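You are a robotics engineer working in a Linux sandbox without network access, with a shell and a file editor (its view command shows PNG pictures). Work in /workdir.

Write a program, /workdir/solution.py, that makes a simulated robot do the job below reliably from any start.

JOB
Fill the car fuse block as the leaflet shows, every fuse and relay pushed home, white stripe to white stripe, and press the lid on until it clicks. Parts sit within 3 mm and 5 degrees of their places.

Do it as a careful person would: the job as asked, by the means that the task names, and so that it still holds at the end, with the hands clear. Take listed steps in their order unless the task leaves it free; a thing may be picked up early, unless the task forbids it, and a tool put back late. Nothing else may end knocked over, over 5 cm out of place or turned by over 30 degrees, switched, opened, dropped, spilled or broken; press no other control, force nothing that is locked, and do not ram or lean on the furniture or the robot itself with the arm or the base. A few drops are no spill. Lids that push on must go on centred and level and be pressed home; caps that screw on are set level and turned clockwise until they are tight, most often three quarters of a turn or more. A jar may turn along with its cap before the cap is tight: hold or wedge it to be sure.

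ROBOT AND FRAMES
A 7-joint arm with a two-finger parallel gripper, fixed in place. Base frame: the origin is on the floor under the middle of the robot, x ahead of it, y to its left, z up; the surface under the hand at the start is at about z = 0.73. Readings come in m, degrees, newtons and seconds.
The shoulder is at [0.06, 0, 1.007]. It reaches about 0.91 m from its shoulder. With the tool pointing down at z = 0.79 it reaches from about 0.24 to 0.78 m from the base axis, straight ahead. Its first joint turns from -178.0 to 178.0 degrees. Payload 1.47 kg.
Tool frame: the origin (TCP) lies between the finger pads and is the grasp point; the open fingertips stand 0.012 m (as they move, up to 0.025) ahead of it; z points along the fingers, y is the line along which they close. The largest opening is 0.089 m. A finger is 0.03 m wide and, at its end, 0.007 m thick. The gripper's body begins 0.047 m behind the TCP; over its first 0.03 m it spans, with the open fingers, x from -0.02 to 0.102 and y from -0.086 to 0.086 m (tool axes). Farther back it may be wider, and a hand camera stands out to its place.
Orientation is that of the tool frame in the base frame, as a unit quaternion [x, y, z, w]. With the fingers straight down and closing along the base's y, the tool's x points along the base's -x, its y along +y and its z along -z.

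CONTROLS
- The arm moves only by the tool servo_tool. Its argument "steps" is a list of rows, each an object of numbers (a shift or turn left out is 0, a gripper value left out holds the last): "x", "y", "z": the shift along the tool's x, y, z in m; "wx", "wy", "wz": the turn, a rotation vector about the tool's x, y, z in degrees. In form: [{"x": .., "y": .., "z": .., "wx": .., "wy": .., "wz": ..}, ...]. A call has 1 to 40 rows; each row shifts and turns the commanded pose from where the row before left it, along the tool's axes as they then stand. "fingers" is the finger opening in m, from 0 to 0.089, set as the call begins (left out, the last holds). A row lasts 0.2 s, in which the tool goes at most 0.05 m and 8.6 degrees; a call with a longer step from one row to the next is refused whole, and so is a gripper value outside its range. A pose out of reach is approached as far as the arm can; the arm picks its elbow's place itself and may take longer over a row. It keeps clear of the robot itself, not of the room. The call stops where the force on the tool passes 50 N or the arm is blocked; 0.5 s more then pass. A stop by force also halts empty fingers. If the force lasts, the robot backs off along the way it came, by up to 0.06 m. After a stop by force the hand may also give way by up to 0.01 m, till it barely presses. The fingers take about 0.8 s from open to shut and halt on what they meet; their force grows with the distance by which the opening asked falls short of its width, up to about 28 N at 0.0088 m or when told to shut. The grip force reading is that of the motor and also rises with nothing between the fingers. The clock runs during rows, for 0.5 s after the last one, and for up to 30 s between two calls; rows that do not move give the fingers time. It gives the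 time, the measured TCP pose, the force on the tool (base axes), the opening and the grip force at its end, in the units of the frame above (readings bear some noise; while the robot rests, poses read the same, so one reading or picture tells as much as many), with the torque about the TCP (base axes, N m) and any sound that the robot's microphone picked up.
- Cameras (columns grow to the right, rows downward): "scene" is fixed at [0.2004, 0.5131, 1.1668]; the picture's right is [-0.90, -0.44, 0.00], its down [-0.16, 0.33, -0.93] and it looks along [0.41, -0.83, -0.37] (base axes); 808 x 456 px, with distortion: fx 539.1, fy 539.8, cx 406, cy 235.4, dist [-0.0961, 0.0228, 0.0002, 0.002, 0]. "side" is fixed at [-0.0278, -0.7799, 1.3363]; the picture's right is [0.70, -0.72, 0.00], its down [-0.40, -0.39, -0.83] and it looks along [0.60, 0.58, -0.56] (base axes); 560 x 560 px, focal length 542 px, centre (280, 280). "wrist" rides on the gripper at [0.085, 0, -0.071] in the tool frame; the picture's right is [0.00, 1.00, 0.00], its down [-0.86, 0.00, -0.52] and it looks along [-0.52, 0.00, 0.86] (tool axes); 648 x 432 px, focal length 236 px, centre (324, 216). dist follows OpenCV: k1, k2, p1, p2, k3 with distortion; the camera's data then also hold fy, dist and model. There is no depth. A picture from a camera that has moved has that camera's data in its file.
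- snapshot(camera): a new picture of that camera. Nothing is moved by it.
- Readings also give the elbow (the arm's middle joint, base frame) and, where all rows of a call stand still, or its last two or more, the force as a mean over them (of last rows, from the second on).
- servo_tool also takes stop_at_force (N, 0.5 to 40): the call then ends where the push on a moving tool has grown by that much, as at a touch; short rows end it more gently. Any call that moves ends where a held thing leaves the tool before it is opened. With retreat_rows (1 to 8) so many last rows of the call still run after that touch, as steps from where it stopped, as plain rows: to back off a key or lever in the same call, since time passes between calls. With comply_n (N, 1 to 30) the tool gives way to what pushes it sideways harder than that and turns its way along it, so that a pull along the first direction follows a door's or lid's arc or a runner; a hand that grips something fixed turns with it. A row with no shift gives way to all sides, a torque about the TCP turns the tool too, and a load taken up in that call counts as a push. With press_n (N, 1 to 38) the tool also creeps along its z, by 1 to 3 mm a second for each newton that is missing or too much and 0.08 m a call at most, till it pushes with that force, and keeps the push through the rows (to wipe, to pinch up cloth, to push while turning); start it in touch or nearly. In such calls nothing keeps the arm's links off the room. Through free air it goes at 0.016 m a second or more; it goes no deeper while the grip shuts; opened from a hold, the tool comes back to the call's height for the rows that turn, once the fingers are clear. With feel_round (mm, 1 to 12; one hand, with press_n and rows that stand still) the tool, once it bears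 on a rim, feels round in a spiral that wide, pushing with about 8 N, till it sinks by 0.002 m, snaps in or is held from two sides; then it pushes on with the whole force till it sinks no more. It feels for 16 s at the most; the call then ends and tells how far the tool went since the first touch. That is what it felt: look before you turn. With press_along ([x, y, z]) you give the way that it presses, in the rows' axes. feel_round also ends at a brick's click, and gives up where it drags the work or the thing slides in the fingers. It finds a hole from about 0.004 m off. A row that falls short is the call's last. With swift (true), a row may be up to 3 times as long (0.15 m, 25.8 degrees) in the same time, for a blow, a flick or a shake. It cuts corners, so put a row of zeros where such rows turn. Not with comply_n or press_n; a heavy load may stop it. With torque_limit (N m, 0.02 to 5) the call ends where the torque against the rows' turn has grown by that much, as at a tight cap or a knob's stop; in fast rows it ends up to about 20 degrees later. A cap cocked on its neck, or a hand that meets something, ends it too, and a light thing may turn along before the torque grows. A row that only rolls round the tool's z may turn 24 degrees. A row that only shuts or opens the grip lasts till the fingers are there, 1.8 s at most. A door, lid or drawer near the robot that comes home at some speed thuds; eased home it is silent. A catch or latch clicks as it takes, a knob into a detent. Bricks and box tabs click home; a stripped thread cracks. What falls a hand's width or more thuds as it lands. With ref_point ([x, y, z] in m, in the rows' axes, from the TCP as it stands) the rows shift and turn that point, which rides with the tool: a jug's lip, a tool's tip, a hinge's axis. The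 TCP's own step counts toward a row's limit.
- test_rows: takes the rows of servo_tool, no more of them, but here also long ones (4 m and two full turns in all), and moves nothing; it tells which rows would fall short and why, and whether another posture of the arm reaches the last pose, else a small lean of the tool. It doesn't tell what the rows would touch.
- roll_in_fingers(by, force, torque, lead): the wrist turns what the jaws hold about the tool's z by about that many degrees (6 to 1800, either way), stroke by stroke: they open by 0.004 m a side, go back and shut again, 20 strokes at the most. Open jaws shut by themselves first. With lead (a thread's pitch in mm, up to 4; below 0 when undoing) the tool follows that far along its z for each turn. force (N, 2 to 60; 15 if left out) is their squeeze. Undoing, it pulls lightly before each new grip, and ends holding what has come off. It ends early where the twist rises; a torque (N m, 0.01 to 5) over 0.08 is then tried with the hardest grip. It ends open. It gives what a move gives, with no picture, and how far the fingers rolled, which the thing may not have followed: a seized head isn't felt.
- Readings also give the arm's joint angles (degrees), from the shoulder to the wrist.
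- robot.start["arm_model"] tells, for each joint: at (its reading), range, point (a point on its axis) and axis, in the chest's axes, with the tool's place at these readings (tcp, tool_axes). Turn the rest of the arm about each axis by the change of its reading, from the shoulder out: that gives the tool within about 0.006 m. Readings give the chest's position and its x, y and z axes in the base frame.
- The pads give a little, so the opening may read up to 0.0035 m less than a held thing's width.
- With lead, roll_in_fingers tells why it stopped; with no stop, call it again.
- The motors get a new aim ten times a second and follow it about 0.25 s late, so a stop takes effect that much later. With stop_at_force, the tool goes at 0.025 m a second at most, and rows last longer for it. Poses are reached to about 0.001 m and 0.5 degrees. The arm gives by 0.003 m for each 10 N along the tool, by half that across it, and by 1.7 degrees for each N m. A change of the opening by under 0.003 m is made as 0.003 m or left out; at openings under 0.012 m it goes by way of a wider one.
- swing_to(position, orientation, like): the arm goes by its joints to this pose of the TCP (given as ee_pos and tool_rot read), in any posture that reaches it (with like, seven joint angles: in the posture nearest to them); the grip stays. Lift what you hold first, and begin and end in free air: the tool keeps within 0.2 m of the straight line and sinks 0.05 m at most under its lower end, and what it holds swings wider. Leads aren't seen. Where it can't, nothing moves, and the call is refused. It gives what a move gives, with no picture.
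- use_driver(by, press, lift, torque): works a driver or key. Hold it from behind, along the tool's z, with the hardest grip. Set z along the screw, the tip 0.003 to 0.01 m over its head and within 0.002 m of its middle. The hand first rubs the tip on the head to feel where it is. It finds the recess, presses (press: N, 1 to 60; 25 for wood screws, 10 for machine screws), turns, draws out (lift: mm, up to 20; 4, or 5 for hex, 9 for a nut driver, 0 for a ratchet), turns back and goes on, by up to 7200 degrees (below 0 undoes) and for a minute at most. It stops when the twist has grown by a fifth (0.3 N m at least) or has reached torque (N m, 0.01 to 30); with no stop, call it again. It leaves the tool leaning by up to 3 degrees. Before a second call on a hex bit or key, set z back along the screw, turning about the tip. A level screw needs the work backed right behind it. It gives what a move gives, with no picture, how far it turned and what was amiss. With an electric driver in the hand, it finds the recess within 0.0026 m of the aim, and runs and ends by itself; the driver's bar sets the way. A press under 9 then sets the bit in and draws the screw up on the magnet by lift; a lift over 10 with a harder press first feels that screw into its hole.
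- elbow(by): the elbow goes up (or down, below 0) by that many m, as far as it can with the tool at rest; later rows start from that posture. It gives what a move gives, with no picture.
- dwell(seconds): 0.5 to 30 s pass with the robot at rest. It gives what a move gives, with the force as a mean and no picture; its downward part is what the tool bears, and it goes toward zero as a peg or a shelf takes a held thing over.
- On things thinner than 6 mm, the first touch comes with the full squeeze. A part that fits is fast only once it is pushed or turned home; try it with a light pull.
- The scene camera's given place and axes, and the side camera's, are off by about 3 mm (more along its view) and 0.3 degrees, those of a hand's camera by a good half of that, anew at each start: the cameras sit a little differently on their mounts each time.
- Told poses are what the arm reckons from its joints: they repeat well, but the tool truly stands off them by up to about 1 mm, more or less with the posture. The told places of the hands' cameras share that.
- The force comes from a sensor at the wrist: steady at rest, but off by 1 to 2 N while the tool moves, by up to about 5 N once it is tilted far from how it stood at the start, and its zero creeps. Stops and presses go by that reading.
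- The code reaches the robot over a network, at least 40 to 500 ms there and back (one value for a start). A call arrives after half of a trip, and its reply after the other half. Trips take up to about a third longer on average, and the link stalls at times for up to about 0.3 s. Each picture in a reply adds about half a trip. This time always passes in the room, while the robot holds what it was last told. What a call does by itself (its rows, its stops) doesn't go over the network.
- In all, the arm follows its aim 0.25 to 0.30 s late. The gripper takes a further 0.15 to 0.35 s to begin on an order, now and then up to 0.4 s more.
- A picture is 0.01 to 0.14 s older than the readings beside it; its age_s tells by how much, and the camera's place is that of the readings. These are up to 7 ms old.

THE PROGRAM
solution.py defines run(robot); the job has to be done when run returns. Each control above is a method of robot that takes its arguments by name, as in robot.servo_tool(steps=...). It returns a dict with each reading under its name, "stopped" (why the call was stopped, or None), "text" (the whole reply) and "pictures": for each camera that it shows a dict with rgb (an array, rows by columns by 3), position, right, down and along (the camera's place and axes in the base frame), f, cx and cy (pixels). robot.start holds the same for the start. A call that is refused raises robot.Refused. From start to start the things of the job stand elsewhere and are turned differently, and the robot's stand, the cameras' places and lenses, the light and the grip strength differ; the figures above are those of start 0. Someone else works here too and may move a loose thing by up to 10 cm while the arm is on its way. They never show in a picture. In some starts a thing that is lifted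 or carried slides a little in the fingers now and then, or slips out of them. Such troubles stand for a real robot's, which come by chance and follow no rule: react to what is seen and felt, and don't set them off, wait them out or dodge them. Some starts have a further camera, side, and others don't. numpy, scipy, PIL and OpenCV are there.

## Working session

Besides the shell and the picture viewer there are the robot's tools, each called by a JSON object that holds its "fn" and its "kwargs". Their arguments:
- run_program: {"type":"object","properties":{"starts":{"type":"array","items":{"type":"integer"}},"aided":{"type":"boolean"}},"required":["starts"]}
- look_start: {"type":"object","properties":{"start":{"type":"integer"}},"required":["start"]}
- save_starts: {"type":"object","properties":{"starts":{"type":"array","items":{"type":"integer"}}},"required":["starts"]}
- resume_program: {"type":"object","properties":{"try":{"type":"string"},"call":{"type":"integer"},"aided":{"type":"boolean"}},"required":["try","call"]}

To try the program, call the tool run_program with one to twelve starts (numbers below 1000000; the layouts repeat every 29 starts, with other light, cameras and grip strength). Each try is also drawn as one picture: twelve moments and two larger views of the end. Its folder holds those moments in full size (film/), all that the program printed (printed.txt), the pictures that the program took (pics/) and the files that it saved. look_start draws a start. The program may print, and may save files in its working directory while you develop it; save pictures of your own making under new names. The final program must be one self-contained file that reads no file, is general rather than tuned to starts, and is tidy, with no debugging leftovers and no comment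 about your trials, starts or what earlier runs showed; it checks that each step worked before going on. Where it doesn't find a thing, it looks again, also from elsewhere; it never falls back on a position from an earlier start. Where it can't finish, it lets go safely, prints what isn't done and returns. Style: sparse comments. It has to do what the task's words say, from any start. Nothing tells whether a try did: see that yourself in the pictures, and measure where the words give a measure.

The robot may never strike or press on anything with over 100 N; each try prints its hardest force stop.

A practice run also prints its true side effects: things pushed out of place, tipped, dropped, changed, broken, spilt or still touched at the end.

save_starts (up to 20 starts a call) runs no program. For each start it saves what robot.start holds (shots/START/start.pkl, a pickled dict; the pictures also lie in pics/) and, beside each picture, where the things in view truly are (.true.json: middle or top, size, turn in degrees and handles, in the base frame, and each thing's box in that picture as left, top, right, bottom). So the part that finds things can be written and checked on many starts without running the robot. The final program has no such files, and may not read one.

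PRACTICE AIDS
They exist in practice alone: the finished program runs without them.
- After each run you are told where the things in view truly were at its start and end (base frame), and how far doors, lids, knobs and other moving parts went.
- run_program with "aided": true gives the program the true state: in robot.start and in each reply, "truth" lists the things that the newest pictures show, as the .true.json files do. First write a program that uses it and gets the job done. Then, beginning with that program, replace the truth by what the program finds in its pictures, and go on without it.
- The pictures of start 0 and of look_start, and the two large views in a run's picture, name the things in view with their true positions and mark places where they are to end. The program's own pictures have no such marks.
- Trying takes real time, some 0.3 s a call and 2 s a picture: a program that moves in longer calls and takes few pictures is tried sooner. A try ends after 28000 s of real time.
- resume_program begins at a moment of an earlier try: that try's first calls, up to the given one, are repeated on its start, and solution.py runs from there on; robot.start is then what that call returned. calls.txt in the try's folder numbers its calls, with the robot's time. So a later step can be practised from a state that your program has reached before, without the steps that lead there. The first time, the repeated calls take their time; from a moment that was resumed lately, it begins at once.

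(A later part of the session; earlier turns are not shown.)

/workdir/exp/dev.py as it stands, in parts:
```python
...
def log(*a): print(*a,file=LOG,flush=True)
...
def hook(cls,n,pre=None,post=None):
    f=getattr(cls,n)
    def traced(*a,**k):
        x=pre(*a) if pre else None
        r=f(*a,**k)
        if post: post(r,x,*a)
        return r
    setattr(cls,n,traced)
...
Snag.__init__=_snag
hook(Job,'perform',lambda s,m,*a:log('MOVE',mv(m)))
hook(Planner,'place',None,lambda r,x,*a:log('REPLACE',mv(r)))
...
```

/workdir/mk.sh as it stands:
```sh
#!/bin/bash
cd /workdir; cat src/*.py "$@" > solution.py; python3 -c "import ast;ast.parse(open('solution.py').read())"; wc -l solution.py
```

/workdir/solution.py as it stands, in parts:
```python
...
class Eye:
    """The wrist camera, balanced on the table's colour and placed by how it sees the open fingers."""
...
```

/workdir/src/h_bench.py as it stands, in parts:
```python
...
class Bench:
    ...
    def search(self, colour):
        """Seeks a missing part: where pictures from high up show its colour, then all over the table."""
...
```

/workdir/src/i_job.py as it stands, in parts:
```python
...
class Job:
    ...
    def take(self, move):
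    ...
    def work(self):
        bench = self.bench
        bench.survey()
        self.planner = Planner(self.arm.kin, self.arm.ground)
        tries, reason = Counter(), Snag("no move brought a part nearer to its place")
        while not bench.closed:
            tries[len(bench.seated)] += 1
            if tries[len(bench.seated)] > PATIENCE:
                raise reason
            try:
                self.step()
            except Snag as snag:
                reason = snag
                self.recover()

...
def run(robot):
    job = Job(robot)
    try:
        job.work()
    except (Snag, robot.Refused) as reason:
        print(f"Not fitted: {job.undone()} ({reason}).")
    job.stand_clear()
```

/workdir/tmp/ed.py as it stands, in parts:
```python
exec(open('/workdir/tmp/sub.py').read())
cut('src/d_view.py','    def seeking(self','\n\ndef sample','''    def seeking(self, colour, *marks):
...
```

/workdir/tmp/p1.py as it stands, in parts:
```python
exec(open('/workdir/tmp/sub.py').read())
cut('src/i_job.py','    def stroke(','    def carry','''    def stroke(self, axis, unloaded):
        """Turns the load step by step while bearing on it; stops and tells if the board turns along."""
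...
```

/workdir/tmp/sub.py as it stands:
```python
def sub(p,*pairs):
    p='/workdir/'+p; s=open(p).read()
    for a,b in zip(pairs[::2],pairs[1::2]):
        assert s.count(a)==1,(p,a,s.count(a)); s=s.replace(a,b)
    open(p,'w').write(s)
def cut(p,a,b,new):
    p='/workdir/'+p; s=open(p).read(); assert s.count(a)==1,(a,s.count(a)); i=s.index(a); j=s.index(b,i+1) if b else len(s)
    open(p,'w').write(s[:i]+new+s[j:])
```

```bash
cd /workdir && python - <<'E'
exec(open('/workdir/tmp/sub.py').read())
sub('src/i_job.py','''            except Snag as snag:
                reason = snag
''','''            except Exception as trouble:
                reason = trouble
''','    except (Snag, robot.Refused) as reason:','    except Exception as reason:')
sub('exp/dev.py',"hook(Job,'perform'","""import traceback
def _bug(*a):
    e=sys.exc_info()[1]
    if e and not isinstance(e,Snag): log('SNAG BUG',traceback.format_exc()); SNAGS.append('BUG '+repr(e))
hook(Job,'recover',_bug); hook(Job,'undone',_bug)
hook(Job,'perform'""")
E
./mk.sh exp/dev.py; awk 'length>120' src/*.py; python -c "import ast;ast.parse(open('solution.py').read())"; python -c "print([s%29 for s in (29,600015,101,202,303,404,505,606,707,808,909,1010)])"
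```

```text
1985 solution.py
[0, 5, 14, 28, 13, 27, 12, 26, 11, 25, 10, 24]
```

{"fn": "run_program", "kwargs": {"starts": [29,600015,101,202,303,404,505,606,707,808,909,1010], "aided": true}}

```text
start 29: the program ran to its end; ended at 1531 s after 914 calls; force stops 1, the hardest at 50 N; side effects: none; picture: runs/053_start29/film.png
truly, at the start (base frame, m): car fuse block middle [0.628, -0.282, 0.75], turned -19.0 degrees; green maxi fuse middle [0.739, -0.111, 0.734], turned -134.0 degrees; red maxi fuse middle [0.605, -0.126, 0.743], turned -20.0 degrees; yellow maxi fuse middle [0.579, 0.013, 0.758], turned -151.0 degrees; orange maxi fuse middle [0.491, -0.042, 0.74], turned -31.0 degrees; yellow maxi fuse middle [0.72, 0.079, 0.734], turned -55.0 degrees; orange maxi fuse middle [0.571, 0.09, 0.734], turned 0.0 degrees; blue maxi fuse middle [0.732, -0.015, 0.737], turned 65.0 degrees; green maxi fuse middle [0.499, -0.141, 0.741], turned -17.0 degrees; grey cube relay middle [0.48, -0.091, 0.748], turned 168.0 degrees; black cube relay middle [0.677, -0.165, 0.744], turned -89.0 degrees; black cube relay middle [0.508, 0.052, 0.744], turned -113.0 degrees; purple cube relay middle [0.649, 0.073, 0.744], turned 123.0 degrees; fuse block lid middle [0.484, -0.538, 0.758], turned -15.0 degrees; fuse and relay board middle [0.607, -0.052, 0.742], turned -90.0 degrees
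truly, at the end (base frame, m): car fuse block middle [0.628, -0.282, 0.75], turned -19.0 degrees; green maxi fuse middle [0.567, -0.265, 0.775], turned 161.0 degrees; red maxi fuse middle [0.606, -0.279, 0.775], turned -19.0 degrees; yellow maxi fuse middle [0.556, -0.296, 0.775], turned 161.0 degrees; orange maxi fuse middle [0.595, -0.31, 0.775], turned 161.0 degrees; yellow maxi fuse middle [0.646, -0.293, 0.775], turned -19.0 degrees; orange maxi fuse middle [0.686, -0.307, 0.775], turned 161.0 degrees; blue maxi fuse middle [0.635, -0.324, 0.775], turned -19.0 degrees; green maxi fuse middle [0.675, -0.338, 0.775], turned -19.0 degrees; grey cube relay middle [0.581, -0.227, 0.777], turned 161.0 degrees; black cube relay middle [0.62, -0.241, 0.777], turned 160.0 degrees; black cube relay middle [0.66, -0.255, 0.777], turned 160.0 degrees; purple cube relay middle [0.699, -0.269, 0.777], turned 161.0 degrees; fuse block lid middle [0.628, -0.282, 0.79], turned -20.0 degrees; fuse and relay board middle [0.606, -0.051, 0.742], turned -91.0 degrees; fuse block leaflet middle [0.935, -0.311, 0.863], turned -92.0 degrees
ALL GOOD {'things have moved': 4, 'the part slipped out': 4, 'the fingers did not close on the part': 1}

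start 600015: the program ran to its end; ended at 1769 s after 922 calls; force stops 1, the hardest at 50 N; side effects: none; picture: runs/053_start600015/film.png
truly, at the start (base frame, m): car fuse block middle [0.68, 0.199, 0.75], turned -118.0 degrees; green maxi fuse middle [0.506, 0.349, 0.743], turned -135.0 degrees; red maxi fuse middle [0.483, 0.264, 0.734], turned 123.0 degrees; yellow maxi fuse middle [0.491, 0.493, 0.734], turned 124.0 degrees; orange maxi fuse middle [0.531, 0.393, 0.743], turned -148.0 degrees; yellow maxi fuse middle [0.594, 0.413, 0.743], turned -50.0 degrees; orange maxi fuse middle [0.662, 0.376, 0.734], turned -33.0 degrees; blue maxi fuse middle [0.437, 0.492, 0.734], turned -5.0 degrees; green maxi fuse middle [0.558, 0.45, 0.743], turned 48.0 degrees; grey cube relay middle [0.53, 0.527, 0.744], turned 19.0 degrees; black cube relay middle [0.546, 0.307, 0.753], turned -62.0 degrees; black cube relay middle [0.382, 0.404, 0.744], turned 24.0 degrees; purple cube relay middle [0.444, 0.31, 0.744], turned -156.0 degrees; fuse block lid middle [0.889, 0.031, 0.758], turned -100.0 degrees
truly, at the end (base frame, m): car fuse block middle [0.68, 0.199, 0.75], turned -118.0 degrees; green maxi fuse middle [0.706, 0.257, 0.775], turned 62.0 degrees; red maxi fuse middle [0.686, 0.22, 0.775], turned -118.0 degrees; yellow maxi fuse middle [0.677, 0.273, 0.775], turned -118.0 degrees; orange maxi fuse middle [0.657, 0.236, 0.775], turned -118.0 degrees; yellow maxi fuse middle [0.666, 0.183, 0.775], turned -118.0 degrees; orange maxi fuse middle [0.646, 0.146, 0.775], turned -118.0 degrees; blue maxi fuse middle [0.637, 0.199, 0.774], turned 62.0 degrees; green maxi fuse middle [0.617, 0.162, 0.775], turned -118.0 degrees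; grey cube relay middle [0.742, 0.238, 0.777], turned 62.0 degrees; black cube relay middle [0.722, 0.201, 0.777], turned 62.0 degrees; black cube relay middle [0.702, 0.164, 0.777], turned 61.0 degrees; purple cube relay middle [0.682, 0.127, 0.777], turned 62.0 degrees; fuse block lid middle [0.68, 0.199, 0.79], turned -118.0 degrees; fuse and relay board middle [0.536, 0.389, 0.742], turned -45.0 degrees; fuse block leaflet middle [0.876, 0.44, 0.863], turned -57.0 degrees
ALL GOOD {'the part slipped out': 1, 'things have moved': 1}

start 101: the program ran to its end; ended at 1688 s after 882 calls; force stops 0; side effects: none; picture: runs/053_start101/film.png
truly, at the start (base frame, m): car fuse block middle [0.667, -0.292, 0.75], turned 10.0 degrees; green maxi fuse middle [0.666, -0.17, 0.743], turned -24.0 degrees; red maxi fuse middle [0.741, -0.158, 0.734], turned -89.0 degrees; yellow maxi fuse middle [0.727, 0.003, 0.734], turned 40.0 degrees; orange maxi fuse middle [0.666, -0.091, 0.743], turned 176.0 degrees; yellow maxi fuse middle [0.55, -0.123, 0.743], turned -171.0 degrees; orange maxi fuse middle [0.61, -0.114, 0.743], turned 174.0 degrees; blue maxi fuse middle [0.466, -0.092, 0.734], turned 55.0 degrees; green maxi fuse middle [0.606, -0.17, 0.743], turned 173.0 degrees; grey cube relay middle [0.635, -0.04, 0.761], turned 90.0 degrees; black cube relay middle [0.511, 0.004, 0.744], turned 99.0 degrees; black cube relay middle [0.566, 0.023, 0.744], turned 146.0 degrees; purple cube relay middle [0.63, 0.017, 0.744], turned -30.0 degrees; fuse block lid middle [0.593, -0.504, 0.758], turned -85.0 degrees
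truly, at the end (base frame, m): car fuse block middle [0.667, -0.292, 0.75], turned 10.0 degrees; green maxi fuse middle [0.606, -0.308, 0.775], turned 10.0 degrees; red maxi fuse middle [0.647, -0.3, 0.775], turned 10.0 degrees; yellow maxi fuse middle [0.688, -0.293, 0.775], turned 10.0 degrees; orange maxi fuse middle [0.653, -0.333, 0.775], turned 10.0 degrees; yellow maxi fuse middle [0.612, -0.34, 0.774], turned -170.0 degrees; orange maxi fuse middle [0.73, -0.286, 0.775], turned -170.0 degrees; blue maxi fuse middle [0.694, -0.326, 0.775], turned -170.0 degrees; green maxi fuse middle [0.735, -0.318, 0.775], turned -170.0 degrees; grey cube relay middle [0.599, -0.267, 0.777], turned -170.0 degrees; black cube relay middle [0.681, -0.253, 0.777], turned -170.0 degrees; black cube relay middle [0.64, -0.26, 0.777], turned -170.0 degrees; purple cube relay middle [0.723, -0.245, 0.777], turned -170.0 degrees; fuse block lid middle [0.667, -0.292, 0.79], turned 10.0 degrees; fuse and relay board middle [0.603, -0.102, 0.742], turned -90.0 degrees; fuse block leaflet middle [0.908, -0.307, 0.863], turned -92.0 degrees
ALL GOOD {'things have moved': 1, 'the part slipped out': 1}

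start 202: the program ran to its end; ended at 1850 s after 956 calls; force stops 0; side effects: none; picture: runs/053_start202/film.png
truly, at the start (base frame, m): car fuse block middle [0.667, -0.204, 0.75], turned 176.0 degrees; green maxi fuse middle [0.615, 0.188, 0.734], turned -42.0 degrees; red maxi fuse middle [0.606, -0.039, 0.742], turned 0.0 degrees; yellow maxi fuse middle [0.686, 0.078, 0.753], turned -167.0 degrees; orange maxi fuse middle [0.609, 0.056, 0.743], turned -10.0 degrees; yellow maxi fuse middle [0.432, 0.022, 0.734], turned -140.0 degrees; orange maxi fuse middle [0.602, 0.151, 0.737], turned -179.0 degrees; blue maxi fuse middle [0.483, -0.057, 0.734], turned 94.0 degrees; green maxi fuse middle [0.659, -0.044, 0.738], turned 2.0 degrees; grey cube relay middle [0.665, 0.149, 0.744], turned -86.0 degrees; black cube relay middle [0.553, 0.022, 0.753], turned 91.0 degrees; black cube relay middle [0.495, 0.161, 0.744], turned -122.0 degrees; purple cube relay middle [0.558, 0.153, 0.744], turned 91.0 degrees; fuse block lid middle [0.634, -0.435, 0.758], turned 112.0 degrees
truly, at the end (base frame, m): car fuse block middle [0.667, -0.204, 0.75], turned 176.0 degrees; green maxi fuse middle [0.607, -0.161, 0.775], turned 176.0 degrees; red maxi fuse middle [0.688, -0.2, 0.775], turned 176.0 degrees; yellow maxi fuse middle [0.646, -0.197, 0.775], turned 176.0 degrees; orange maxi fuse middle [0.691, -0.167, 0.775], turned -4.0 degrees; yellow maxi fuse middle [0.733, -0.171, 0.775], turned -4.0 degrees; orange maxi fuse middle [0.604, -0.194, 0.775], turned 176.0 degrees; blue maxi fuse middle [0.649, -0.164, 0.775], turned -4.0 degrees; green maxi fuse middle [0.73, -0.204, 0.775], turned -4.0 degrees; grey cube relay middle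 [0.727, -0.245, 0.777], turned -4.0 degrees; black cube relay middle [0.685, -0.241, 0.777], turned -4.0 degrees; black cube relay middle [0.643, -0.238, 0.777], turned -4.0 degrees; purple cube relay middle [0.601, -0.235, 0.777], turned -4.0 degrees; fuse block lid middle [0.667, -0.204, 0.79], turned 175.0 degrees; fuse and relay board middle [0.59, 0.057, 0.742], turned -93.0 degrees; fuse block leaflet middle [0.916, -0.168, 0.863], turned -83.0 degrees
ALL GOOD {'the stripe is on another side': 1, 'the fingers did not close on the part': 1, 'the part does not go in': 4, 'things have moved': 1}

start 303: the program ran to its end; ended at 1578 s after 756 calls; force stops 3, the hardest at 50 N; side effects: none; picture: runs/053_start303/film.png
truly, at the start (base frame, m): car fuse block middle [0.521, -0.24, 0.75], turned -64.0 degrees; green maxi fuse middle [0.466, 0.06, 0.734], turned 87.0 degrees; red maxi fuse middle [0.748, 0.033, 0.734], turned 14.0 degrees; yellow maxi fuse middle [0.552, 0.022, 0.743], turned 83.0 degrees; orange maxi fuse middle [0.606, -0.067, 0.743], turned -8.0 degrees; yellow maxi fuse middle [0.737, -0.056, 0.734], turned -175.0 degrees; orange maxi fuse middle [0.486, -0.087, 0.739], turned -160.0 degrees; blue maxi fuse middle [0.671, 0.098, 0.737], turned -167.0 degrees; green maxi fuse middle [0.611, 0.105, 0.734], turned -154.0 degrees; grey cube relay middle [0.724, 0.114, 0.744], turned -38.0 degrees; black cube relay middle [0.56, -0.102, 0.748], turned -90.0 degrees; black cube relay middle [0.552, 0.116, 0.744], turned 97.0 degrees; purple cube relay middle [0.482, -0.018, 0.748], turned -149.0 degrees; fuse block lid middle [0.596, -0.499, 0.758], turned 138.0 degrees; fuse and relay board middle [0.607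, -0.002, 0.742], turned -90.0 degrees
truly, at the end (base frame, m): car fuse block middle [0.521, -0.24, 0.75], turned -64.0 degrees; green maxi fuse middle [0.489, -0.185, 0.775], turned 116.0 degrees; red maxi fuse middle [0.507, -0.223, 0.775], turned 116.0 degrees; yellow maxi fuse middle [0.459, -0.199, 0.775], turned 116.0 degrees; orange maxi fuse middle [0.478, -0.237, 0.775], turned 116.0 degrees; yellow maxi fuse middle [0.526, -0.261, 0.775], turned 116.0 degrees; orange maxi fuse middle [0.544, -0.299, 0.774], turned 116.0 degrees; blue maxi fuse middle [0.496, -0.275, 0.775], turned 116.0 degrees; green maxi fuse middle [0.514, -0.313, 0.775], turned 116.0 degrees; grey cube relay middle [0.526, -0.167, 0.777], turned 116.0 degrees; black cube relay middle [0.544, -0.205, 0.777], turned 115.0 degrees; black cube relay middle [0.563, -0.243, 0.777], turned 116.0 degrees; purple cube relay middle [0.581, -0.281, 0.777], turned 116.0 degrees; fuse block lid middle [0.521, -0.24, 0.79], turned 116.0 degrees; fuse and relay board middle [0.6, -0.002, 0.742], turned -90.0 degrees; fuse block leaflet middle [0.891, -0.335, 0.863], turned -103.0 degrees
ALL GOOD {}

start 404: the program ran to its end; ended at 1480 s after 764 calls; force stops 1, the hardest at 50 N; side effects: none; picture: runs/053_start404/film.png
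truly, at the start (base frame, m): car fuse block middle [0.645, 0.242, 0.75], turned -132.0 degrees; green maxi fuse middle [0.508, 0.494, 0.743], turned 47.0 degrees; red maxi fuse middle [0.476, 0.325, 0.738], turned -75.0 degrees; yellow maxi fuse middle [0.473, 0.632, 0.734], turned -62.0 degrees; orange maxi fuse middle [0.326, 0.471, 0.734], turned -148.0 degrees; yellow maxi fuse middle [0.43, 0.413, 0.743], turned -146.0 degrees; orange maxi fuse middle [0.359, 0.503, 0.734], turned -128.0 degrees; blue maxi fuse middle [0.589, 0.43, 0.734], turned -136.0 degrees; green maxi fuse middle [0.531, 0.368, 0.734], turned -138.0 degrees; grey cube relay middle [0.398, 0.364, 0.746], turned -146.0 degrees; black cube relay middle [0.359, 0.399, 0.744], turned -129.0 degrees; black cube relay middle [0.391, 0.566, 0.744], turned -169.0 degrees; purple cube relay middle [0.54, 0.577, 0.744], turned -84.0 degrees; fuse block lid middle [0.836, 0.116, 0.758], turned 134.0 degrees; fuse and relay board middle [0.466, 0.463, 0.742], turned -45.0 degrees
truly, at the end (base frame, m): car fuse block middle [0.645, 0.242, 0.75], turned -132.0 degrees; green maxi fuse middle [0.574, 0.221, 0.775], turned -132.0 degrees; red maxi fuse middle [0.655, 0.261, 0.775], turned -132.0 degrees; yellow maxi fuse middle [0.627, 0.23, 0.775], turned 48.0 degrees; orange maxi fuse middle [0.599, 0.198, 0.775], turned 48.0 degrees; yellow maxi fuse middle [0.659, 0.314, 0.775], turned -132.0 degrees; orange maxi fuse middle [0.631, 0.283, 0.775], turned -132.0 degrees; blue maxi fuse middle [0.603, 0.252, 0.775], turned 48.0 degrees; green maxi fuse middle [0.683, 0.292, 0.775], turned 48.0 degrees; grey cube relay middle [0.714, 0.264, 0.777], turned 48.0 degrees; black cube relay middle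 [0.658, 0.202, 0.777], turned 48.0 degrees; black cube relay middle [0.686, 0.233, 0.777], turned 48.0 degrees; purple cube relay middle [0.629, 0.171, 0.777], turned 47.0 degrees; fuse block lid middle [0.645, 0.242, 0.79], turned 48.0 degrees; fuse and relay board middle [0.466, 0.468, 0.742], turned -46.0 degrees; fuse block leaflet middle [0.792, 0.589, 0.863], turned -46.0 degrees
ALL GOOD {'the fingers did not close on the part': 1}

start 505: the program ran to its end; ended at 1850 s after 965 calls; force stops 1, the hardest at 50 N; side effects: none; picture: runs/053_start505/film.png
truly, at the start (base frame, m): car fuse block middle [0.557, -0.223, 0.75], turned 24.0 degrees; green maxi fuse middle [0.547, -0.077, 0.742], turned -9.0 degrees; red maxi fuse middle [0.483, 0.037, 0.738], turned 13.0 degrees; yellow maxi fuse middle [0.667, 0.012, 0.743], turned -15.0 degrees; orange maxi fuse middle [0.55, 0.014, 0.743], turned -159.0 degrees; yellow maxi fuse middle [0.5, 0.115, 0.734], turned 165.0 degrees; orange maxi fuse middle [0.577, 0.096, 0.739], turned 100.0 degrees; blue maxi fuse middle [0.717, -0.102, 0.734], turned -56.0 degrees; green maxi fuse middle [0.615, 0.027, 0.749], turned -91.0 degrees; grey cube relay middle [0.634, 0.129, 0.744], turned 87.0 degrees; black cube relay middle [0.664, -0.056, 0.753], turned 58.0 degrees; black cube relay middle [0.726, 0.084, 0.746], turned 6.0 degrees; purple cube relay middle [0.591, 0.128, 0.744], turned 117.0 degrees; fuse block lid middle [0.549, -0.467, 0.758], turned 136.0 degrees
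truly, at the end (base frame, m): car fuse block middle [0.557, -0.223, 0.75], turned 24.0 degrees; green maxi fuse middle [0.63, -0.231, 0.775], turned -156.0 degrees; red maxi fuse middle [0.54, -0.236, 0.775], turned 24.0 degrees; yellow maxi fuse middle [0.515, -0.284, 0.775], turned -156.0 degrees; orange maxi fuse middle [0.553, -0.266, 0.775], turned -156.0 degrees; yellow maxi fuse middle [0.578, -0.219, 0.775], turned 24.0 degrees; orange maxi fuse middle [0.616, -0.201, 0.775], turned -156.0 degrees; blue maxi fuse middle [0.592, -0.249, 0.775], turned -156.0 degrees; green maxi fuse middle [0.502, -0.253, 0.774], turned -156.0 degrees; grey cube relay middle [0.485, -0.216, 0.777], turned -155.0 degrees; black cube relay middle [0.561, -0.181, 0.777], turned -156.0 degrees; black cube relay middle [0.523, -0.199, 0.777], turned -156.0 degrees; purple cube relay middle [0.6, -0.164, 0.777], turned -155.0 degrees; fuse block lid middle [0.557, -0.223, 0.79], turned -156.0 degrees; fuse and relay board middle [0.609, 0.003, 0.742], turned -91.0 degrees; fuse block leaflet middle [0.879, -0.192, 0.863], turned -96.0 degrees
ALL GOOD {'something is in the way': 1, 'things have moved': 3, 'the part slipped out': 1}

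start 606: the program ran to its end; ended at 1604 s after 908 calls; force stops 1, the hardest at 50 N; side effects: none; picture: runs/053_start606/film.png
truly, at the start (base frame, m): car fuse block middle [0.351, 0.556, 0.75], turned 97.0 degrees; green maxi fuse middle [0.105, 0.579, 0.758], turned -34.0 degrees; red maxi fuse middle [0.153, 0.488, 0.739], turned 80.0 degrees; yellow maxi fuse middle [0.037, 0.679, 0.734], turned -44.0 degrees; orange maxi fuse middle [0.167, 0.61, 0.743], turned -90.0 degrees; yellow maxi fuse middle [0.25, 0.727, 0.738], turned 8.0 degrees; orange maxi fuse middle [0.191, 0.727, 0.737], turned 173.0 degrees; blue maxi fuse middle [0.146, 0.658, 0.743], turned -101.0 degrees; green maxi fuse middle [0.252, 0.595, 0.738], turned -149.0 degrees; grey cube relay middle [0.026, 0.578, 0.744], turned 170.0 degrees; black cube relay middle [0.047, 0.725, 0.744], turned -180.0 degrees; black cube relay middle [0.252, 0.673, 0.75], turned 25.0 degrees; purple cube relay middle [0.223, 0.485, 0.75], turned -113.0 degrees; fuse block lid middle [0.582, 0.589, 0.758], turned 26.0 degrees; fuse and relay board middle [0.152, 0.607, 0.742], turned 0.0 degrees
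truly, at the end (base frame, m): car fuse block middle [0.351, 0.556, 0.75], turned 97.0 degrees; green maxi fuse middle [0.364, 0.494, 0.774], turned 97.0 degrees; red maxi fuse middle [0.359, 0.535, 0.775], turned -83.0 degrees; yellow maxi fuse middle [0.354, 0.577, 0.775], turned -83.0 degrees; orange maxi fuse middle [0.392, 0.539, 0.776], turned -83.0 degrees; yellow maxi fuse middle [0.397, 0.498, 0.775], turned -83.0 degrees; orange maxi fuse middle [0.348, 0.619, 0.775], turned -83.0 degrees; blue maxi fuse middle [0.386, 0.581, 0.775], turned -83.0 degrees; green maxi fuse middle [0.381, 0.623, 0.775], turned -83.0 degrees; grey cube relay middle [0.323, 0.489, 0.777], turned -83.0 degrees; black cube relay middle [0.318, 0.53, 0.777], turned -83.0 degrees; black cube relay middle [0.313, 0.572, 0.777], turned -83.0 degrees; purple cube relay middle [0.308, 0.614, 0.777], turned -83.0 degrees; fuse block lid middle [0.351, 0.556, 0.79], turned 97.0 degrees; fuse and relay board middle [0.153, 0.601, 0.742], turned 0.0 degrees; fuse block leaflet middle [0.264, 0.913, 0.863], turned 3.0 degrees
ALL GOOD {'the part slipped out': 1, 'things have moved': 2, 'the fingertips missed the part': 2, 'a pose is out of reach': 1}

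start 707: the program ran to its end; ended at 1232 s after 688 calls; force stops 1, the hardest at 50 N; side effects: none; picture: runs/053_start707/film.png
truly, at the start (base frame, m): car fuse block middle [0.666, -0.207, 0.75], turned 178.0 degrees; green maxi fuse middle [0.636, -0.056, 0.734], turned 90.0 degrees; red maxi fuse middle [0.549, -0.059, 0.734], turned 93.0 degrees; yellow maxi fuse middle [0.665, 0.151, 0.734], turned 178.0 degrees; orange maxi fuse middle [0.487, 0.12, 0.738], turned 180.0 degrees; yellow maxi fuse middle [0.406, 0.082, 0.734], turned -8.0 degrees; orange maxi fuse middle [0.686, -0.054, 0.734], turned 70.0 degrees; blue maxi fuse middle [0.529, 0.111, 0.758], turned 61.0 degrees; green maxi fuse middle [0.72, -0.002, 0.738], turned 87.0 degrees; grey cube relay middle [0.484, 0.064, 0.748], turned 164.0 degrees; black cube relay middle [0.57, 0.173, 0.744], turned 149.0 degrees; black cube relay middle [0.691, 0.11, 0.761], turned 90.0 degrees; purple cube relay middle [0.579, 0.11, 0.761], turned 0.0 degrees; fuse block lid middle [0.504, -0.428, 0.758], turned 165.0 degrees; fuse and relay board middle [0.607, 0.048, 0.742], turned -90.0 degrees
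truly, at the end (base frame, m): car fuse block middle [0.666, -0.207, 0.75], turned 178.0 degrees; green maxi fuse middle [0.604, -0.167, 0.775], turned -2.0 degrees; red maxi fuse middle [0.687, -0.202, 0.775], turned 178.0 degrees; yellow maxi fuse middle [0.73, -0.171, 0.775], turned -2.0 degrees; orange maxi fuse middle [0.603, -0.2, 0.775], turned 178.0 degrees; yellow maxi fuse middle [0.645, -0.201, 0.775], turned 178.0 degrees; orange maxi fuse middle [0.688, -0.169, 0.775], turned 178.0 degrees; blue maxi fuse middle [0.646, -0.168, 0.775], turned -2.0 degrees; green maxi fuse middle [0.729, -0.204, 0.775], turned -2.0 degrees; grey cube relay middle [0.728, -0.245, 0.777], turned -2.0 degrees; black cube relay middle [0.686, -0.243, 0.777], turned -2.0 degrees; black cube relay middle [0.644, -0.242, 0.777], turned -2.0 degrees; purple cube relay middle [0.602, -0.241, 0.777], turned -2.0 degrees; fuse block lid middle [0.666, -0.207, 0.79], turned 178.0 degrees; fuse and relay board middle [0.604, 0.048, 0.742], turned -91.0 degrees; fuse block leaflet middle [0.914, -0.184, 0.863], turned -91.0 degrees
ALL GOOD {'the fingers did not close on the part': 1}

start 808: the program ran to its end; ended at 1366 s after 772 calls; force stops 1, the hardest at 50 N; side effects: none; picture: runs/053_start808/film.png
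truly, at the start (base frame, m): car fuse block middle [0.546, -0.199, 0.75], turned 118.0 degrees; green maxi fuse middle [0.481, 0.004, 0.738], turned 40.0 degrees; red maxi fuse middle [0.704, -0.069, 0.734], turned 179.0 degrees; yellow maxi fuse middle [0.5, -0.053, 0.738], turned 120.0 degrees; orange maxi fuse middle [0.557, -0.062, 0.734], turned 173.0 degrees; yellow maxi fuse middle [0.663, 0.187, 0.734], turned -68.0 degrees; orange maxi fuse middle [0.736, 0.192, 0.734], turned -53.0 degrees; blue maxi fuse middle [0.728, 0.02, 0.738], turned -172.0 degrees; green maxi fuse middle [0.606, -0.033, 0.743], turned 100.0 degrees; grey cube relay middle [0.555, 0.051, 0.753], turned 0.0 degrees; black cube relay middle [0.693, 0.12, 0.761], turned 82.0 degrees; black cube relay middle [0.592, 0.177, 0.744], turned 130.0 degrees; purple cube relay middle [0.649, -0.064, 0.748], turned -110.0 degrees; fuse block lid middle [0.643, -0.433, 0.758], turned -103.0 degrees; fuse and relay board middle [0.607, 0.048, 0.742], turned -90.0 degrees
truly, at the end (base frame, m): car fuse block middle [0.546, -0.199, 0.75], turned 118.0 degrees; green maxi fuse middle [0.55, -0.125, 0.775], turned -62.0 degrees; red maxi fuse middle [0.56, -0.215, 0.775], turned -62.0 degrees; yellow maxi fuse middle [0.609, -0.236, 0.775], turned 118.0 degrees; orange maxi fuse middle [0.521, -0.141, 0.775], turned -62.0 degrees; yellow maxi fuse middle [0.541, -0.178, 0.775], turned -62.0 degrees; orange maxi fuse middle [0.589, -0.199, 0.775], turned -62.0 degrees; blue maxi fuse middle [0.57, -0.162, 0.776], turned 118.0 degrees; green maxi fuse middle [0.58, -0.252, 0.775], turned 118.0 degrees; grey cube relay middle [0.544, -0.271, 0.777], turned -63.0 degrees; black cube relay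 middle [0.524, -0.234, 0.777], turned -62.0 degrees; black cube relay middle [0.504, -0.197, 0.777], turned -62.0 degrees; purple cube relay middle [0.485, -0.16, 0.777], turned -62.0 degrees; fuse block lid middle [0.546, -0.199, 0.79], turned -62.0 degrees; fuse and relay board middle [0.603, 0.047, 0.742], turned -90.0 degrees; fuse block leaflet middle [0.918, -0.097, 0.863], turned -90.0 degrees
ALL GOOD {'the part was wedged': 1, 'the fingers did not close on the part': 1, 'things have moved': 2}

start 909: the program ran to its end; ended at 1415 s after 736 calls; force stops 0; side effects: none; picture: runs/053_start909/film.png
truly, at the start (base frame, m): car fuse block middle [0.524, -0.217, 0.75], turned 80.0 degrees; green maxi fuse middle [0.706, 0.07, 0.758], turned -150.0 degrees; red maxi fuse middle [0.728, 0.012, 0.737], turned 104.0 degrees; yellow maxi fuse middle [0.607, -0.058, 0.743], turned -11.0 degrees; orange maxi fuse middle [0.645, 0.034, 0.751], turned -1.0 degrees; yellow maxi fuse middle [0.716, -0.071, 0.742], turned 90.0 degrees; orange maxi fuse middle [0.488, -0.055, 0.738], turned -65.0 degrees; blue maxi fuse middle [0.47, 0.024, 0.734], turned 63.0 degrees; green maxi fuse middle [0.663, -0.05, 0.743], turned 168.0 degrees; grey cube relay middle [0.729, -0.117, 0.744], turned -89.0 degrees; black cube relay middle [0.704, 0.129, 0.744], turned 29.0 degrees; black cube relay middle [0.586, 0.12, 0.744], turned -170.0 degrees; purple cube relay middle [0.645, 0.123, 0.744], turned 99.0 degrees; fuse block lid middle [0.576, -0.513, 0.758], turned 53.0 degrees
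truly, at the end (base frame, m): car fuse block middle [0.524, -0.217, 0.75], turned 80.0 degrees; green maxi fuse middle [0.518, -0.28, 0.774], turned -100.0 degrees; red maxi fuse middle [0.525, -0.238, 0.775], turned 80.0 degrees; yellow maxi fuse middle [0.55, -0.285, 0.775], turned -100.0 degrees; orange maxi fuse middle [0.54, -0.156, 0.775], turned 80.0 degrees; yellow maxi fuse middle [0.533, -0.197, 0.775], turned 80.0 degrees; orange maxi fuse middle [0.558, -0.244, 0.774], turned 80.0 degrees; blue maxi fuse middle [0.565, -0.203, 0.775], turned 80.0 degrees; green maxi fuse middle [0.573, -0.162, 0.775], turned 80.0 degrees; grey cube relay middle [0.477, -0.273, 0.777], turned -100.0 degrees; black cube relay middle [0.485, -0.231, 0.777], turned -100.0 degrees; black cube relay middle [0.492, -0.19, 0.778], turned -101.0 degrees; purple cube relay middle [0.5, -0.149, 0.777], turned -100.0 degrees; fuse block lid middle [0.524, -0.217, 0.79], turned 80.0 degrees; fuse and relay board middle [0.604, -0.006, 0.742], turned -90.0 degrees; fuse block leaflet middle [0.892, -0.199, 0.863], turned -92.0 degrees
ALL GOOD {'the fingers did not close on the part': 1, 'the part does not go in': 1}

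start 1010: the program ran to its end; ended at 1478 s after 823 calls; force stops 1, the hardest at 50 N; side effects: none; picture: runs/053_start1010/film.png
truly, at the start (base frame, m): car fuse block middle [0.581, 0.235, 0.75], turned -148.0 degrees; green maxi fuse middle [0.453, 0.306, 0.734], turned 129.0 degrees; red maxi fuse middle [0.317, 0.514, 0.734], turned 62.0 degrees; yellow maxi fuse middle [0.319, 0.478, 0.734], turned -84.0 degrees; orange maxi fuse middle [0.554, 0.398, 0.734], turned 164.0 degrees; yellow maxi fuse middle [0.395, 0.496, 0.759], turned -132.0 degrees; orange maxi fuse middle [0.506, 0.506, 0.743], turned 49.0 degrees; blue maxi fuse middle [0.523, 0.371, 0.734], turned -57.0 degrees; green maxi fuse middle [0.487, 0.439, 0.743], turned -46.0 degrees; grey cube relay middle [0.442, 0.527, 0.761], turned 135.0 degrees; black cube relay middle [0.449, 0.6, 0.744], turned -58.0 degrees; black cube relay middle [0.482, 0.566, 0.761], turned 135.0 degrees; purple cube relay middle [0.406, 0.574, 0.744], turned 101.0 degrees; fuse block lid middle [0.866, 0.123, 0.758], turned 76.0 degrees; fuse and relay board middle [0.466, 0.463, 0.742], turned -45.0 degrees
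truly, at the end (base frame, m): car fuse block middle [0.581, 0.235, 0.75], turned -148.0 degrees; green maxi fuse middle [0.507, 0.235, 0.775], turned 32.0 degrees; red maxi fuse middle [0.596, 0.251, 0.775], turned 32.0 degrees; yellow maxi fuse middle [0.614, 0.301, 0.775], turned -148.0 degrees; orange maxi fuse middle [0.524, 0.206, 0.775], turned 32.0 degrees; yellow maxi fuse middle [0.56, 0.228, 0.775], turned -148.0 degrees; orange maxi fuse middle [0.579, 0.279, 0.775], turned -148.0 degrees; blue maxi fuse middle [0.542, 0.257, 0.776], turned 32.0 degrees; green maxi fuse middle [0.631, 0.273, 0.775], turned 32.0 degrees; grey cube relay middle [0.653, 0.238, 0.777], turned 32.0 degrees; black cube relay middle [0.582, 0.194, 0.777], turned 32.0 degrees; black cube relay middle [0.617, 0.216, 0.777], turned 32.0 degrees; purple cube relay middle [0.546, 0.172, 0.777], turned 32.0 degrees; fuse block lid middle [0.581, 0.235, 0.79], turned 32.0 degrees; fuse and relay board middle [0.466, 0.465, 0.742], turned -45.0 degrees
ALL GOOD {'the part was wedged': 1, 'the part slipped out': 2, 'the fingers met something on the way down': 1, 'the fingers did not close on the part': 1}
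```

```bash
cd /workdir && cp -r src bak/src_ctx9b; tmp/G 053_start202 "MOVE|SNAG" 130 | grep -B2 -A1 "not go in\|stripe"; tmp/G 053_start909 "MOVE|SNAG" 130 | grep -B2 -A1 "not go in"
```

```text
210:MOVE stand 1.19 <grey [549.9 283. 745.6] t90 y-60> lean 60,-30 w28 g0.09 -> [545. 280.1 743.6]
224:MOVE seat 0.55 <grey [545. 280.1 750.4] t0 y-150> lean 10,10 w28 g0.06 -> [727.2 -244.3 770. ]
227:SNAG the stripe is on another side
229:MOVE seat 0.85 <grey [545.2 280.9 750.4] t0 y120> lean 10,10 w28 g0.06 -> [727.2 -244.3 770. ]
--
325:SNAG the fingers did not close on the part
334:MOVE slot 2.33 <green [618. 195.7 734.8] t84 y-20> lean 45,-40 w29 g0.81 -> [579.3 52.1 755.6]
355:SNAG the part does not go in
402:MOVE slot 2.74 <green [565.8 259.5 735.4] t88 y115> lean -29,60 w29 g1.05 -> [683.4 -7.2 755.6]
424:SNAG the part does not go in
451:MOVE slot 2.18 <green [660.6 -53.5 735.4] t87 y-2> lean 37,-50 w29 g0.51 -> [513.2 59.3 755.6]
--
687:MOVE seat 0.19 <yellow [513.2 59.3 760.2] t0 y-92> lean 0,0 w29 g0.11 -> [731.9 -169.8 770. ]
717:MOVE slot 2.23 <green [549.5 251.1 735.5] t90 y-68> lean 60,-30 w29 g0.87 -> [513.2 59.3 755.6]
744:SNAG the part does not go in
766:MOVE slot 1.92 <blue [483.5 -56.5 735.4] t87 y94> lean 47,-40 w29 g0.45 -> [621.6 -1.3 755.6]
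787:MOVE seat 0.11 <blue [620.8 -4.6 760.2] t0 y88> lean 0,0 w9 g0.06 -> [648.2 -162.6 770. ]
822:MOVE slot 2.50 <green [564.5 232.9 735.6] t87 y110> lean -28,60 w29 g1.05 -> [678.9 53.4 755.6]
844:SNAG the part does not go in
874:MOVE slot 1.72 <green [551.2 233.1 735.4] t87 y-77> lean 57,-30 w29 g0.44 -> [559.3 3.1 755.6]
681:MOVE rest 3.92 <green [664.5 -51.2 743.1] t87 y168> lean 3,0 w34 g0.96 -> [612.5 179.6 734.8]
706:MOVE slot 2.19 <green [614.5 183.1 734.3] t87 y-60> lean -38,50 w29 g0.69 -> [635.8 0.2 754.4]
727:SNAG the part does not go in
749:MOVE slot 2.72 <green [614.7 181.3 734.1] t87 y113> lean -17,70 w29 g0.53 -> [520.8 -62.1 754.4]
```

```bash
cd /workdir && grep -m1 SURVEY runs/053_start202/log.txt | cut -c1-60; tmp/L 053_start202 334 356 190; echo; tmp/L 053_start202 717 745 190 | grep -v "travel\|swing"; echo;  tmp/L 053_start909 706 728 190| grep -v "travel\|swing"; grep -h -m1 SURVEY runs/05[123]*/log.txt | cut -c8-13 | sort | tr '\n' ' '
```

```text
SURVEY 0.7316225889912286 [<lid [ 633.6 -434.3  758. ] t0 y-
MOVE slot 2.33 <green [618. 195.7 734.8] t84 y-20> lean 45,-40 w29 g0.81 -> [579.3 52.1 755.6]
 566.5 travel<approach {f: 0.0889} [614.5 179.6 850.2] F [ 0.1 -0.1 -0.4] w 88.8 [-47 42 60 118 15 23 -80]
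 pic 44 look<approach
 572.7 lower<take {sf: 3, f: 0.0352} [614.1 179.9 760.4] F [0.2 0.2 0.2] w 35.1 stopped in row 15 
 short -2.5
 573.7 take<perform [614.2 180.1 761.3] F [ 0.1 -0.1 -0.3] w 35.1 
 575.4 fingers<take {f: 0.0} [614.1 180.2 761.4] F [-0. 0. -0.3] w 29.7 
 577.4 take<perform [613.4 180.2 810. ] F [ 0.2 0. -0.5] w 29.7 
 583.2 travel<carry [552.4 52.4 813.3] F [-0.5 0.6 -0.5] w 29.7 [ 25 17 -14 151 8 -27 -176]
 pic 45 look<carry
 held <green [578.7 52.3 794.2] t0 y90> [('green', [0.578, 0.053, 0.793], 95.0, 3, [0.776, 0.811])]
 585.9 lower<enter {sf: 3} [552.5 52.4 799.7] F [-0.5 0.6 -0.4] w 29.7 
 short 0.0
 pic 46 look<enter
 held <green [579. 52.6 780.5] t0 y90> [('green', [0.578, 0.053, 0.78], 95.0, 3, [0.762, 0.797])]
 587.4 enter<perform [552.8 50.8 799.7] F [-0.4 0.7 -0.3] w 29.7 
 589.0 lower<enter {sf: 3} [553.1 51. 791.2] F [-0.4 0.4 0. ] w 29.7 stopped in row 4 
 short 12.6
 590.0 bear<enter [552.7 51.7 791.2] F [-1. 0.7 3.2] w 29.7 
 591.1 bear<enter [551.6 52.3 791.2] F [-0.5 0.6 0.1] w 29.7 
 608.5 enter<perform {'press_n': 3, 'feel_round': 5} [547. 54.8 791.1] F [-0.4 0.4 2.6] w 29.7 the tool went since the first touch: [-0.0052, 0.0026, -0.0001]
SNAG the part does not go in
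 610.1 withdraw<recover [547.9 56.6 811.3] F [-0.5 0.7 -0.5] w 29.7 

MOVE slot 2.23 <green [549.5 251.1 735.5] t90 y-68> lean 60,-30 w29 g0.87 -> [513.2 59.3 755.6]
 pic 95 look<approach
 1265.9 lower<take {sf: 3, f: 0.0352} [527.4 239.6 757.6] F [-0.6 0.4 -0.5] w 35.1 stopped in row 16 
 short -2.6
 1266.9 take<perform [527.3 239.7 758.7] F [-0.4 0.3 -0.8] w 35.1 
 1268.3 fingers<take {f: 0.0} [527.3 239.7 759.9] F [-0.5 0.3 -0.8] w 29.7 
 1270.3 take<perform [527.2 239.4 806.8] F [-0.6 0.3 -1.1] w 29.7 
 pic 96 look<carry
 held <green [514. 59.7 793.4] t0 y-92> [('green', [0.513, 0.059, 0.792], 93.0, 3, [0.774, 0.809])]
 1277.3 lower<enter {sf: 3} [537.9 58.1 805.6] F [0.8 0.1 0. ] w 29.7 
 short 0.0
 pic 97 look<enter
 held <green [513.5 58.9 780.3] t0 y-92> [('green', [0.513, 0.058, 0.779], 93.0, 3, [0.761, 0.796])]
 1278.8 enter<perform [538.1 59.7 805.6] F [ 0.5 -0.1 -0.2] w 29.7 
 1280.3 lower<enter {sf: 3} [537.8 58.7 798. ] F [ 0.3 -0.4 0.6] w 29.7 stopped in row 4 
 short 13.1
 1281.3 bear<enter [538. 58.8 798. ] F [ 0.7 -1.2 3.7] w 29.7 
 1282.3 bear<enter [537.9 58.8 798. ] F [ 0.9 -0.2 0.2] w 29.7 
 1299.7 enter<perform {'press_n': 3, 'feel_round': 5} [539.7 63.4 797.9] F [ 0.8 -0.2 2.9] w 29.7 the tool went since the first touch: [0.0018, 0.0045, -0.0002]
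SNAG the part does not go in
 1301.4 withdraw<recover [540.8 63.1 818.1] F [ 0.9 -0.1 -0.3] w 29.7 

MOVE slot 2.19 <green [614.5 183.1 734.3] t87 y-60> lean -38,50 w29 g0.69 -> [635.8 0.2 754.4]
 pic 97 look<approach
 1218.0 lower<take {sf: 3, f: 0.0352} [601. 172.6 761.3] F [-1. 1.2 1.4] w 35.7 stopped in row 15 
 short -1.0
 1219.0 take<perform [601.1 172.7 762.3] F [-0.8 1.3 1.1] w 35.7 
 1220.6 fingers<take {f: 0.0} [601. 172.7 762.3] F [-0.9 1.2 1.3] w 29.7 
 1222.9 take<perform [601.4 172.6 809. ] F [-0.8 1.3 1.2] w 29.7 
 pic 98 look<carry
 held <green [635.8 0.3 792.4] t0 y90> [('green', [0.635, 0.0, 0.792], 95.0, 2, [0.774, 0.809])]
 1233.6 lower<enter {sf: 3} [609.1 0.3 797.1] F [-0.1 2.3 1.5] w 29.7 
 short 0.0
 pic 99 look<enter
 held <green [636.3 0.3 778.4] t0 y90> [('green', [0.636, 0.0, 0.778], 95.0, 2, [0.76, 0.795])]
 1235.1 enter<perform [609.1 0.3 797.2] F [-0.3 2.3 1.5] w 29.7 
 1236.7 lower<enter {sf: 3} [609.2 0.3 790.6] F [-0.5 2.3 2.1] w 29.7 stopped in row 4 
 short 12.3
 1237.7 bear<enter [609.1 0.3 790.5] F [0. 1.7 4.4] w 29.7 
 1238.8 bear<enter [608.9 0.3 790.5] F [-0.3 2.2 2.5] w 29.7 
 1256.4 enter<perform {'press_n': 3, 'feel_round': 5} [604.9 3.6 790.4] F [-0.3 2.1 4.4] w 29.7 the tool went since the first touch: [-0.0049, 0.0033, 0.0]
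SNAG the part does not go in
 1258.0 withdraw<recover [606. 3.7 810.2] F [-0.3 2.3 1.4] w 29.7 
0.7289 0.7291 0.7292 0.7292 0.7292 0.7293 0.7293 0.7293 0.7294 0.7294 0.7295 0.7295 0.7295 0.7297 0.7297 0.7297 0.7298 0.7298 0.7299 0.7300 0.7300 0.7300 0.7300 0.7301 0.7301 0.7301 0.7301 0.7302 0.7302 0.7303 0.7303 0.7304 0.7305 0.7305 0.7308 0.7316 
```

```bash
cd /workdir && cat > tmp/slots.py <<'E'
import glob,re,sys,numpy as np,collections
R=[]
for f in sorted(sum((glob.glob(f'runs/{p}*/log.txt') for p in sys.argv[1:]),[])):
    for blk in open(f).read().split('\nMOVE ')[1:]:
        m=re.match(r'(slot|hole) (\S+) <(\w+) \[(.*?)\] t(\d+) y\S+> lean (\S+),(\S+) w29 g(\S+)',blk)
        w=re.search(r'fingers<take.* w (\S+)',blk)
        if m and w and 'lower<enter' in blk:
            sh=re.findall(r'short (\S+)\n',blk)
            R.append(dict(run=f[5:-8],k=m[1],z=float(m[4].split()[2]),t=int(m[5]),a=int(m[6]),b=int(m[7]),g=float(m[8]),w=float(w[1]),feel='feel_round' in blk,bad='not go in' in blk,s=float(sh[0]),snag=re.findall('SNAG (.*)',blk)[:1]))
print(len(R))
for lo,hi in((0,.3),(.3,.45),(.45,.6),(.6,.75),(.75,.9),(.9,3)):
    S=[r for r in R if lo<=r['g']<hi]; print(lo,hi,len(S),'feel',sum(r['feel'] for r in S),'bad',sum(r['bad'] for r in S),collections.Counter(r['w'] for r in S))
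for r in R:
    if r['bad'] or r['w']>29.5 or r['g']>.6: print(*r.values())
E
python tmp/slots.py 049 05
```

```text
364
0 0.3 3 feel 0 bad 0 Counter({29.2: 2, 29.5: 1})
0.3 0.45 218 feel 126 bad 0 Counter({29.2: 106, 29.3: 56, 29.1: 46, 29.0: 7, 31.2: 1, 29.6: 1, 30.1: 1})
0.45 0.6 112 feel 20 bad 0 Counter({29.2: 46, 29.3: 33, 29.1: 29, 29.0: 4})
0.6 0.75 12 feel 3 bad 1 Counter({29.3: 3, 29.2: 3, 29.1: 3, 29.0: 2, 29.7: 1})
0.75 0.9 8 feel 5 bad 2 Counter({29.3: 3, 29.1: 2, 29.7: 2, 29.2: 1})
0.9 3 11 feel 8 bad 2 Counter({29.2: 5, 29.3: 2, 29.1: 2, 29.6: 1, 29.7: 1})
049_start20 slot 734.0 87 57 -30 0.8 29.3 True False 0.0 []
049_start25 slot 742.6 87 -27 60 1.12 29.2 True False 0.0 []
049_start27 slot 738.2 86 57 -30 1.09 29.3 True False 0.0 []
049_start28 slot 734.0 90 60 -30 0.37 31.2 True False -1.7 []
051_start2002 slot 733.1 88 -28 60 0.64 29.3 False False -1.9 []
051_start300012 slot 733.2 87 -37 50 0.95 29.2 True False 0.0 []
051_start49 slot 733.3 87 57 -30 0.8 29.3 True False 0.0 []
051_start5005 slot 734.3 87 -27 60 0.64 29.2 False False -2.9 []
051_start5005 slot 735.0 81 51 -30 0.8 29.2 False False 0.0 []
051_start800017 slot 732.9 87 38 -50 0.99 29.6 True False -1.0 []
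051_start800017 slot 732.9 87 -27 60 0.65 29.1 False False 0.0 []
051_start90009 slot 737.2 79 -24 60 0.65 29.1 False False 0.0 []
051_start90009 slot 739.4 103 64 -40 0.81 29.1 False False 0.0 []
052_start35 slot 733.8 87 -27 60 0.64 29.2 False False -2.3 []
052_start38 slot 734.7 90 60 -30 0.37 29.6 False False -1.3 []
052_start38 slot 743.0 87 -37 50 0.95 29.2 False False 0.0 []
052_start39 slot 733.8 87 -27 60 0.65 29.1 False False 0.0 []
052_start500014 slot 742.9 87 -27 60 1.12 29.2 True False 0.0 []
052_start600015 slot 733.0 87 -27 60 0.64 29.2 False False -2.2 []
052_start6006 slot 733.0 87 -28 60 1.05 29.1 True False -1.5 []
052_start6006 slot 733.0 91 51 -40 0.81 29.1 False False -0.6 []
053_start202 slot 734.8 84 45 -40 0.81 29.7 True True -2.5 ['the part does not go in']
053_start202 slot 735.4 88 -29 60 1.05 29.7 True True -1.4 ['the part does not go in']
053_start202 slot 735.5 90 60 -30 0.87 29.7 True True -2.6 ['the part does not go in']
053_start202 slot 735.6 87 -28 60 1.05 29.2 True True -1.8 ['the part does not go in']
053_start29 slot 753.6 84 -21 70 1.0 29.1 False False 0.0 []
053_start707 slot 733.6 87 -27 60 0.64 29.3 False False -2.3 []
053_start808 slot 742.2 87 -27 60 1.12 29.3 False False 0.0 []
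053_start808 slot 737.3 84 55 -30 0.87 29.3 True False 0.0 []
053_start808 slot 733.2 87 -27 60 0.64 29.3 True False -2.5 []
053_start909 slot 734.8 90 -30 60 0.64 29.0 True False -2.2 []
053_start909 slot 734.1 87 -27 60 0.65 29.0 False False 0.0 []
053_start909 slot 734.8 90 60 -30 0.37 30.1 True False -1.4 []
053_start909 slot 734.3 87 -38 50 0.69 29.7 True True -1.0 ['the part does not go in']
```

```bash
cd /workdir && ./mk.sh && ls runs/053_start202 && python -m pyflakes solution.py 2>&1 | head; grep -n "print(\|open(\|truth\|pickle" solution.py; awk 'length>120' solution.py; python -c "print([s%29 for s in (1111,2222,3336,4444,5555,6671,7775,8891,9999,12345,23453,34561)])"; sed -n 1,12p solution.py
```

```text
1899 solution.py
calls.txt
film
film.png
log.txt
pics
pics.pkl
printed.txt
solution.py
python3.13: No module named pyflakes
1898:        print(f"Not fitted: {job.undone()} ({reason}).")
[9, 18, 1, 7, 16, 1, 3, 17, 23, 20, 21, 22]
"""Fills the car fuse block as the leaflet shows and presses its lid on."""
import contextlib
import copy
import itertools
import re
from collections import Counter, namedtuple

import cv2
import numpy as np
from scipy import ndimage, sparse
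from scipy.spatial.transform import Rotation
```

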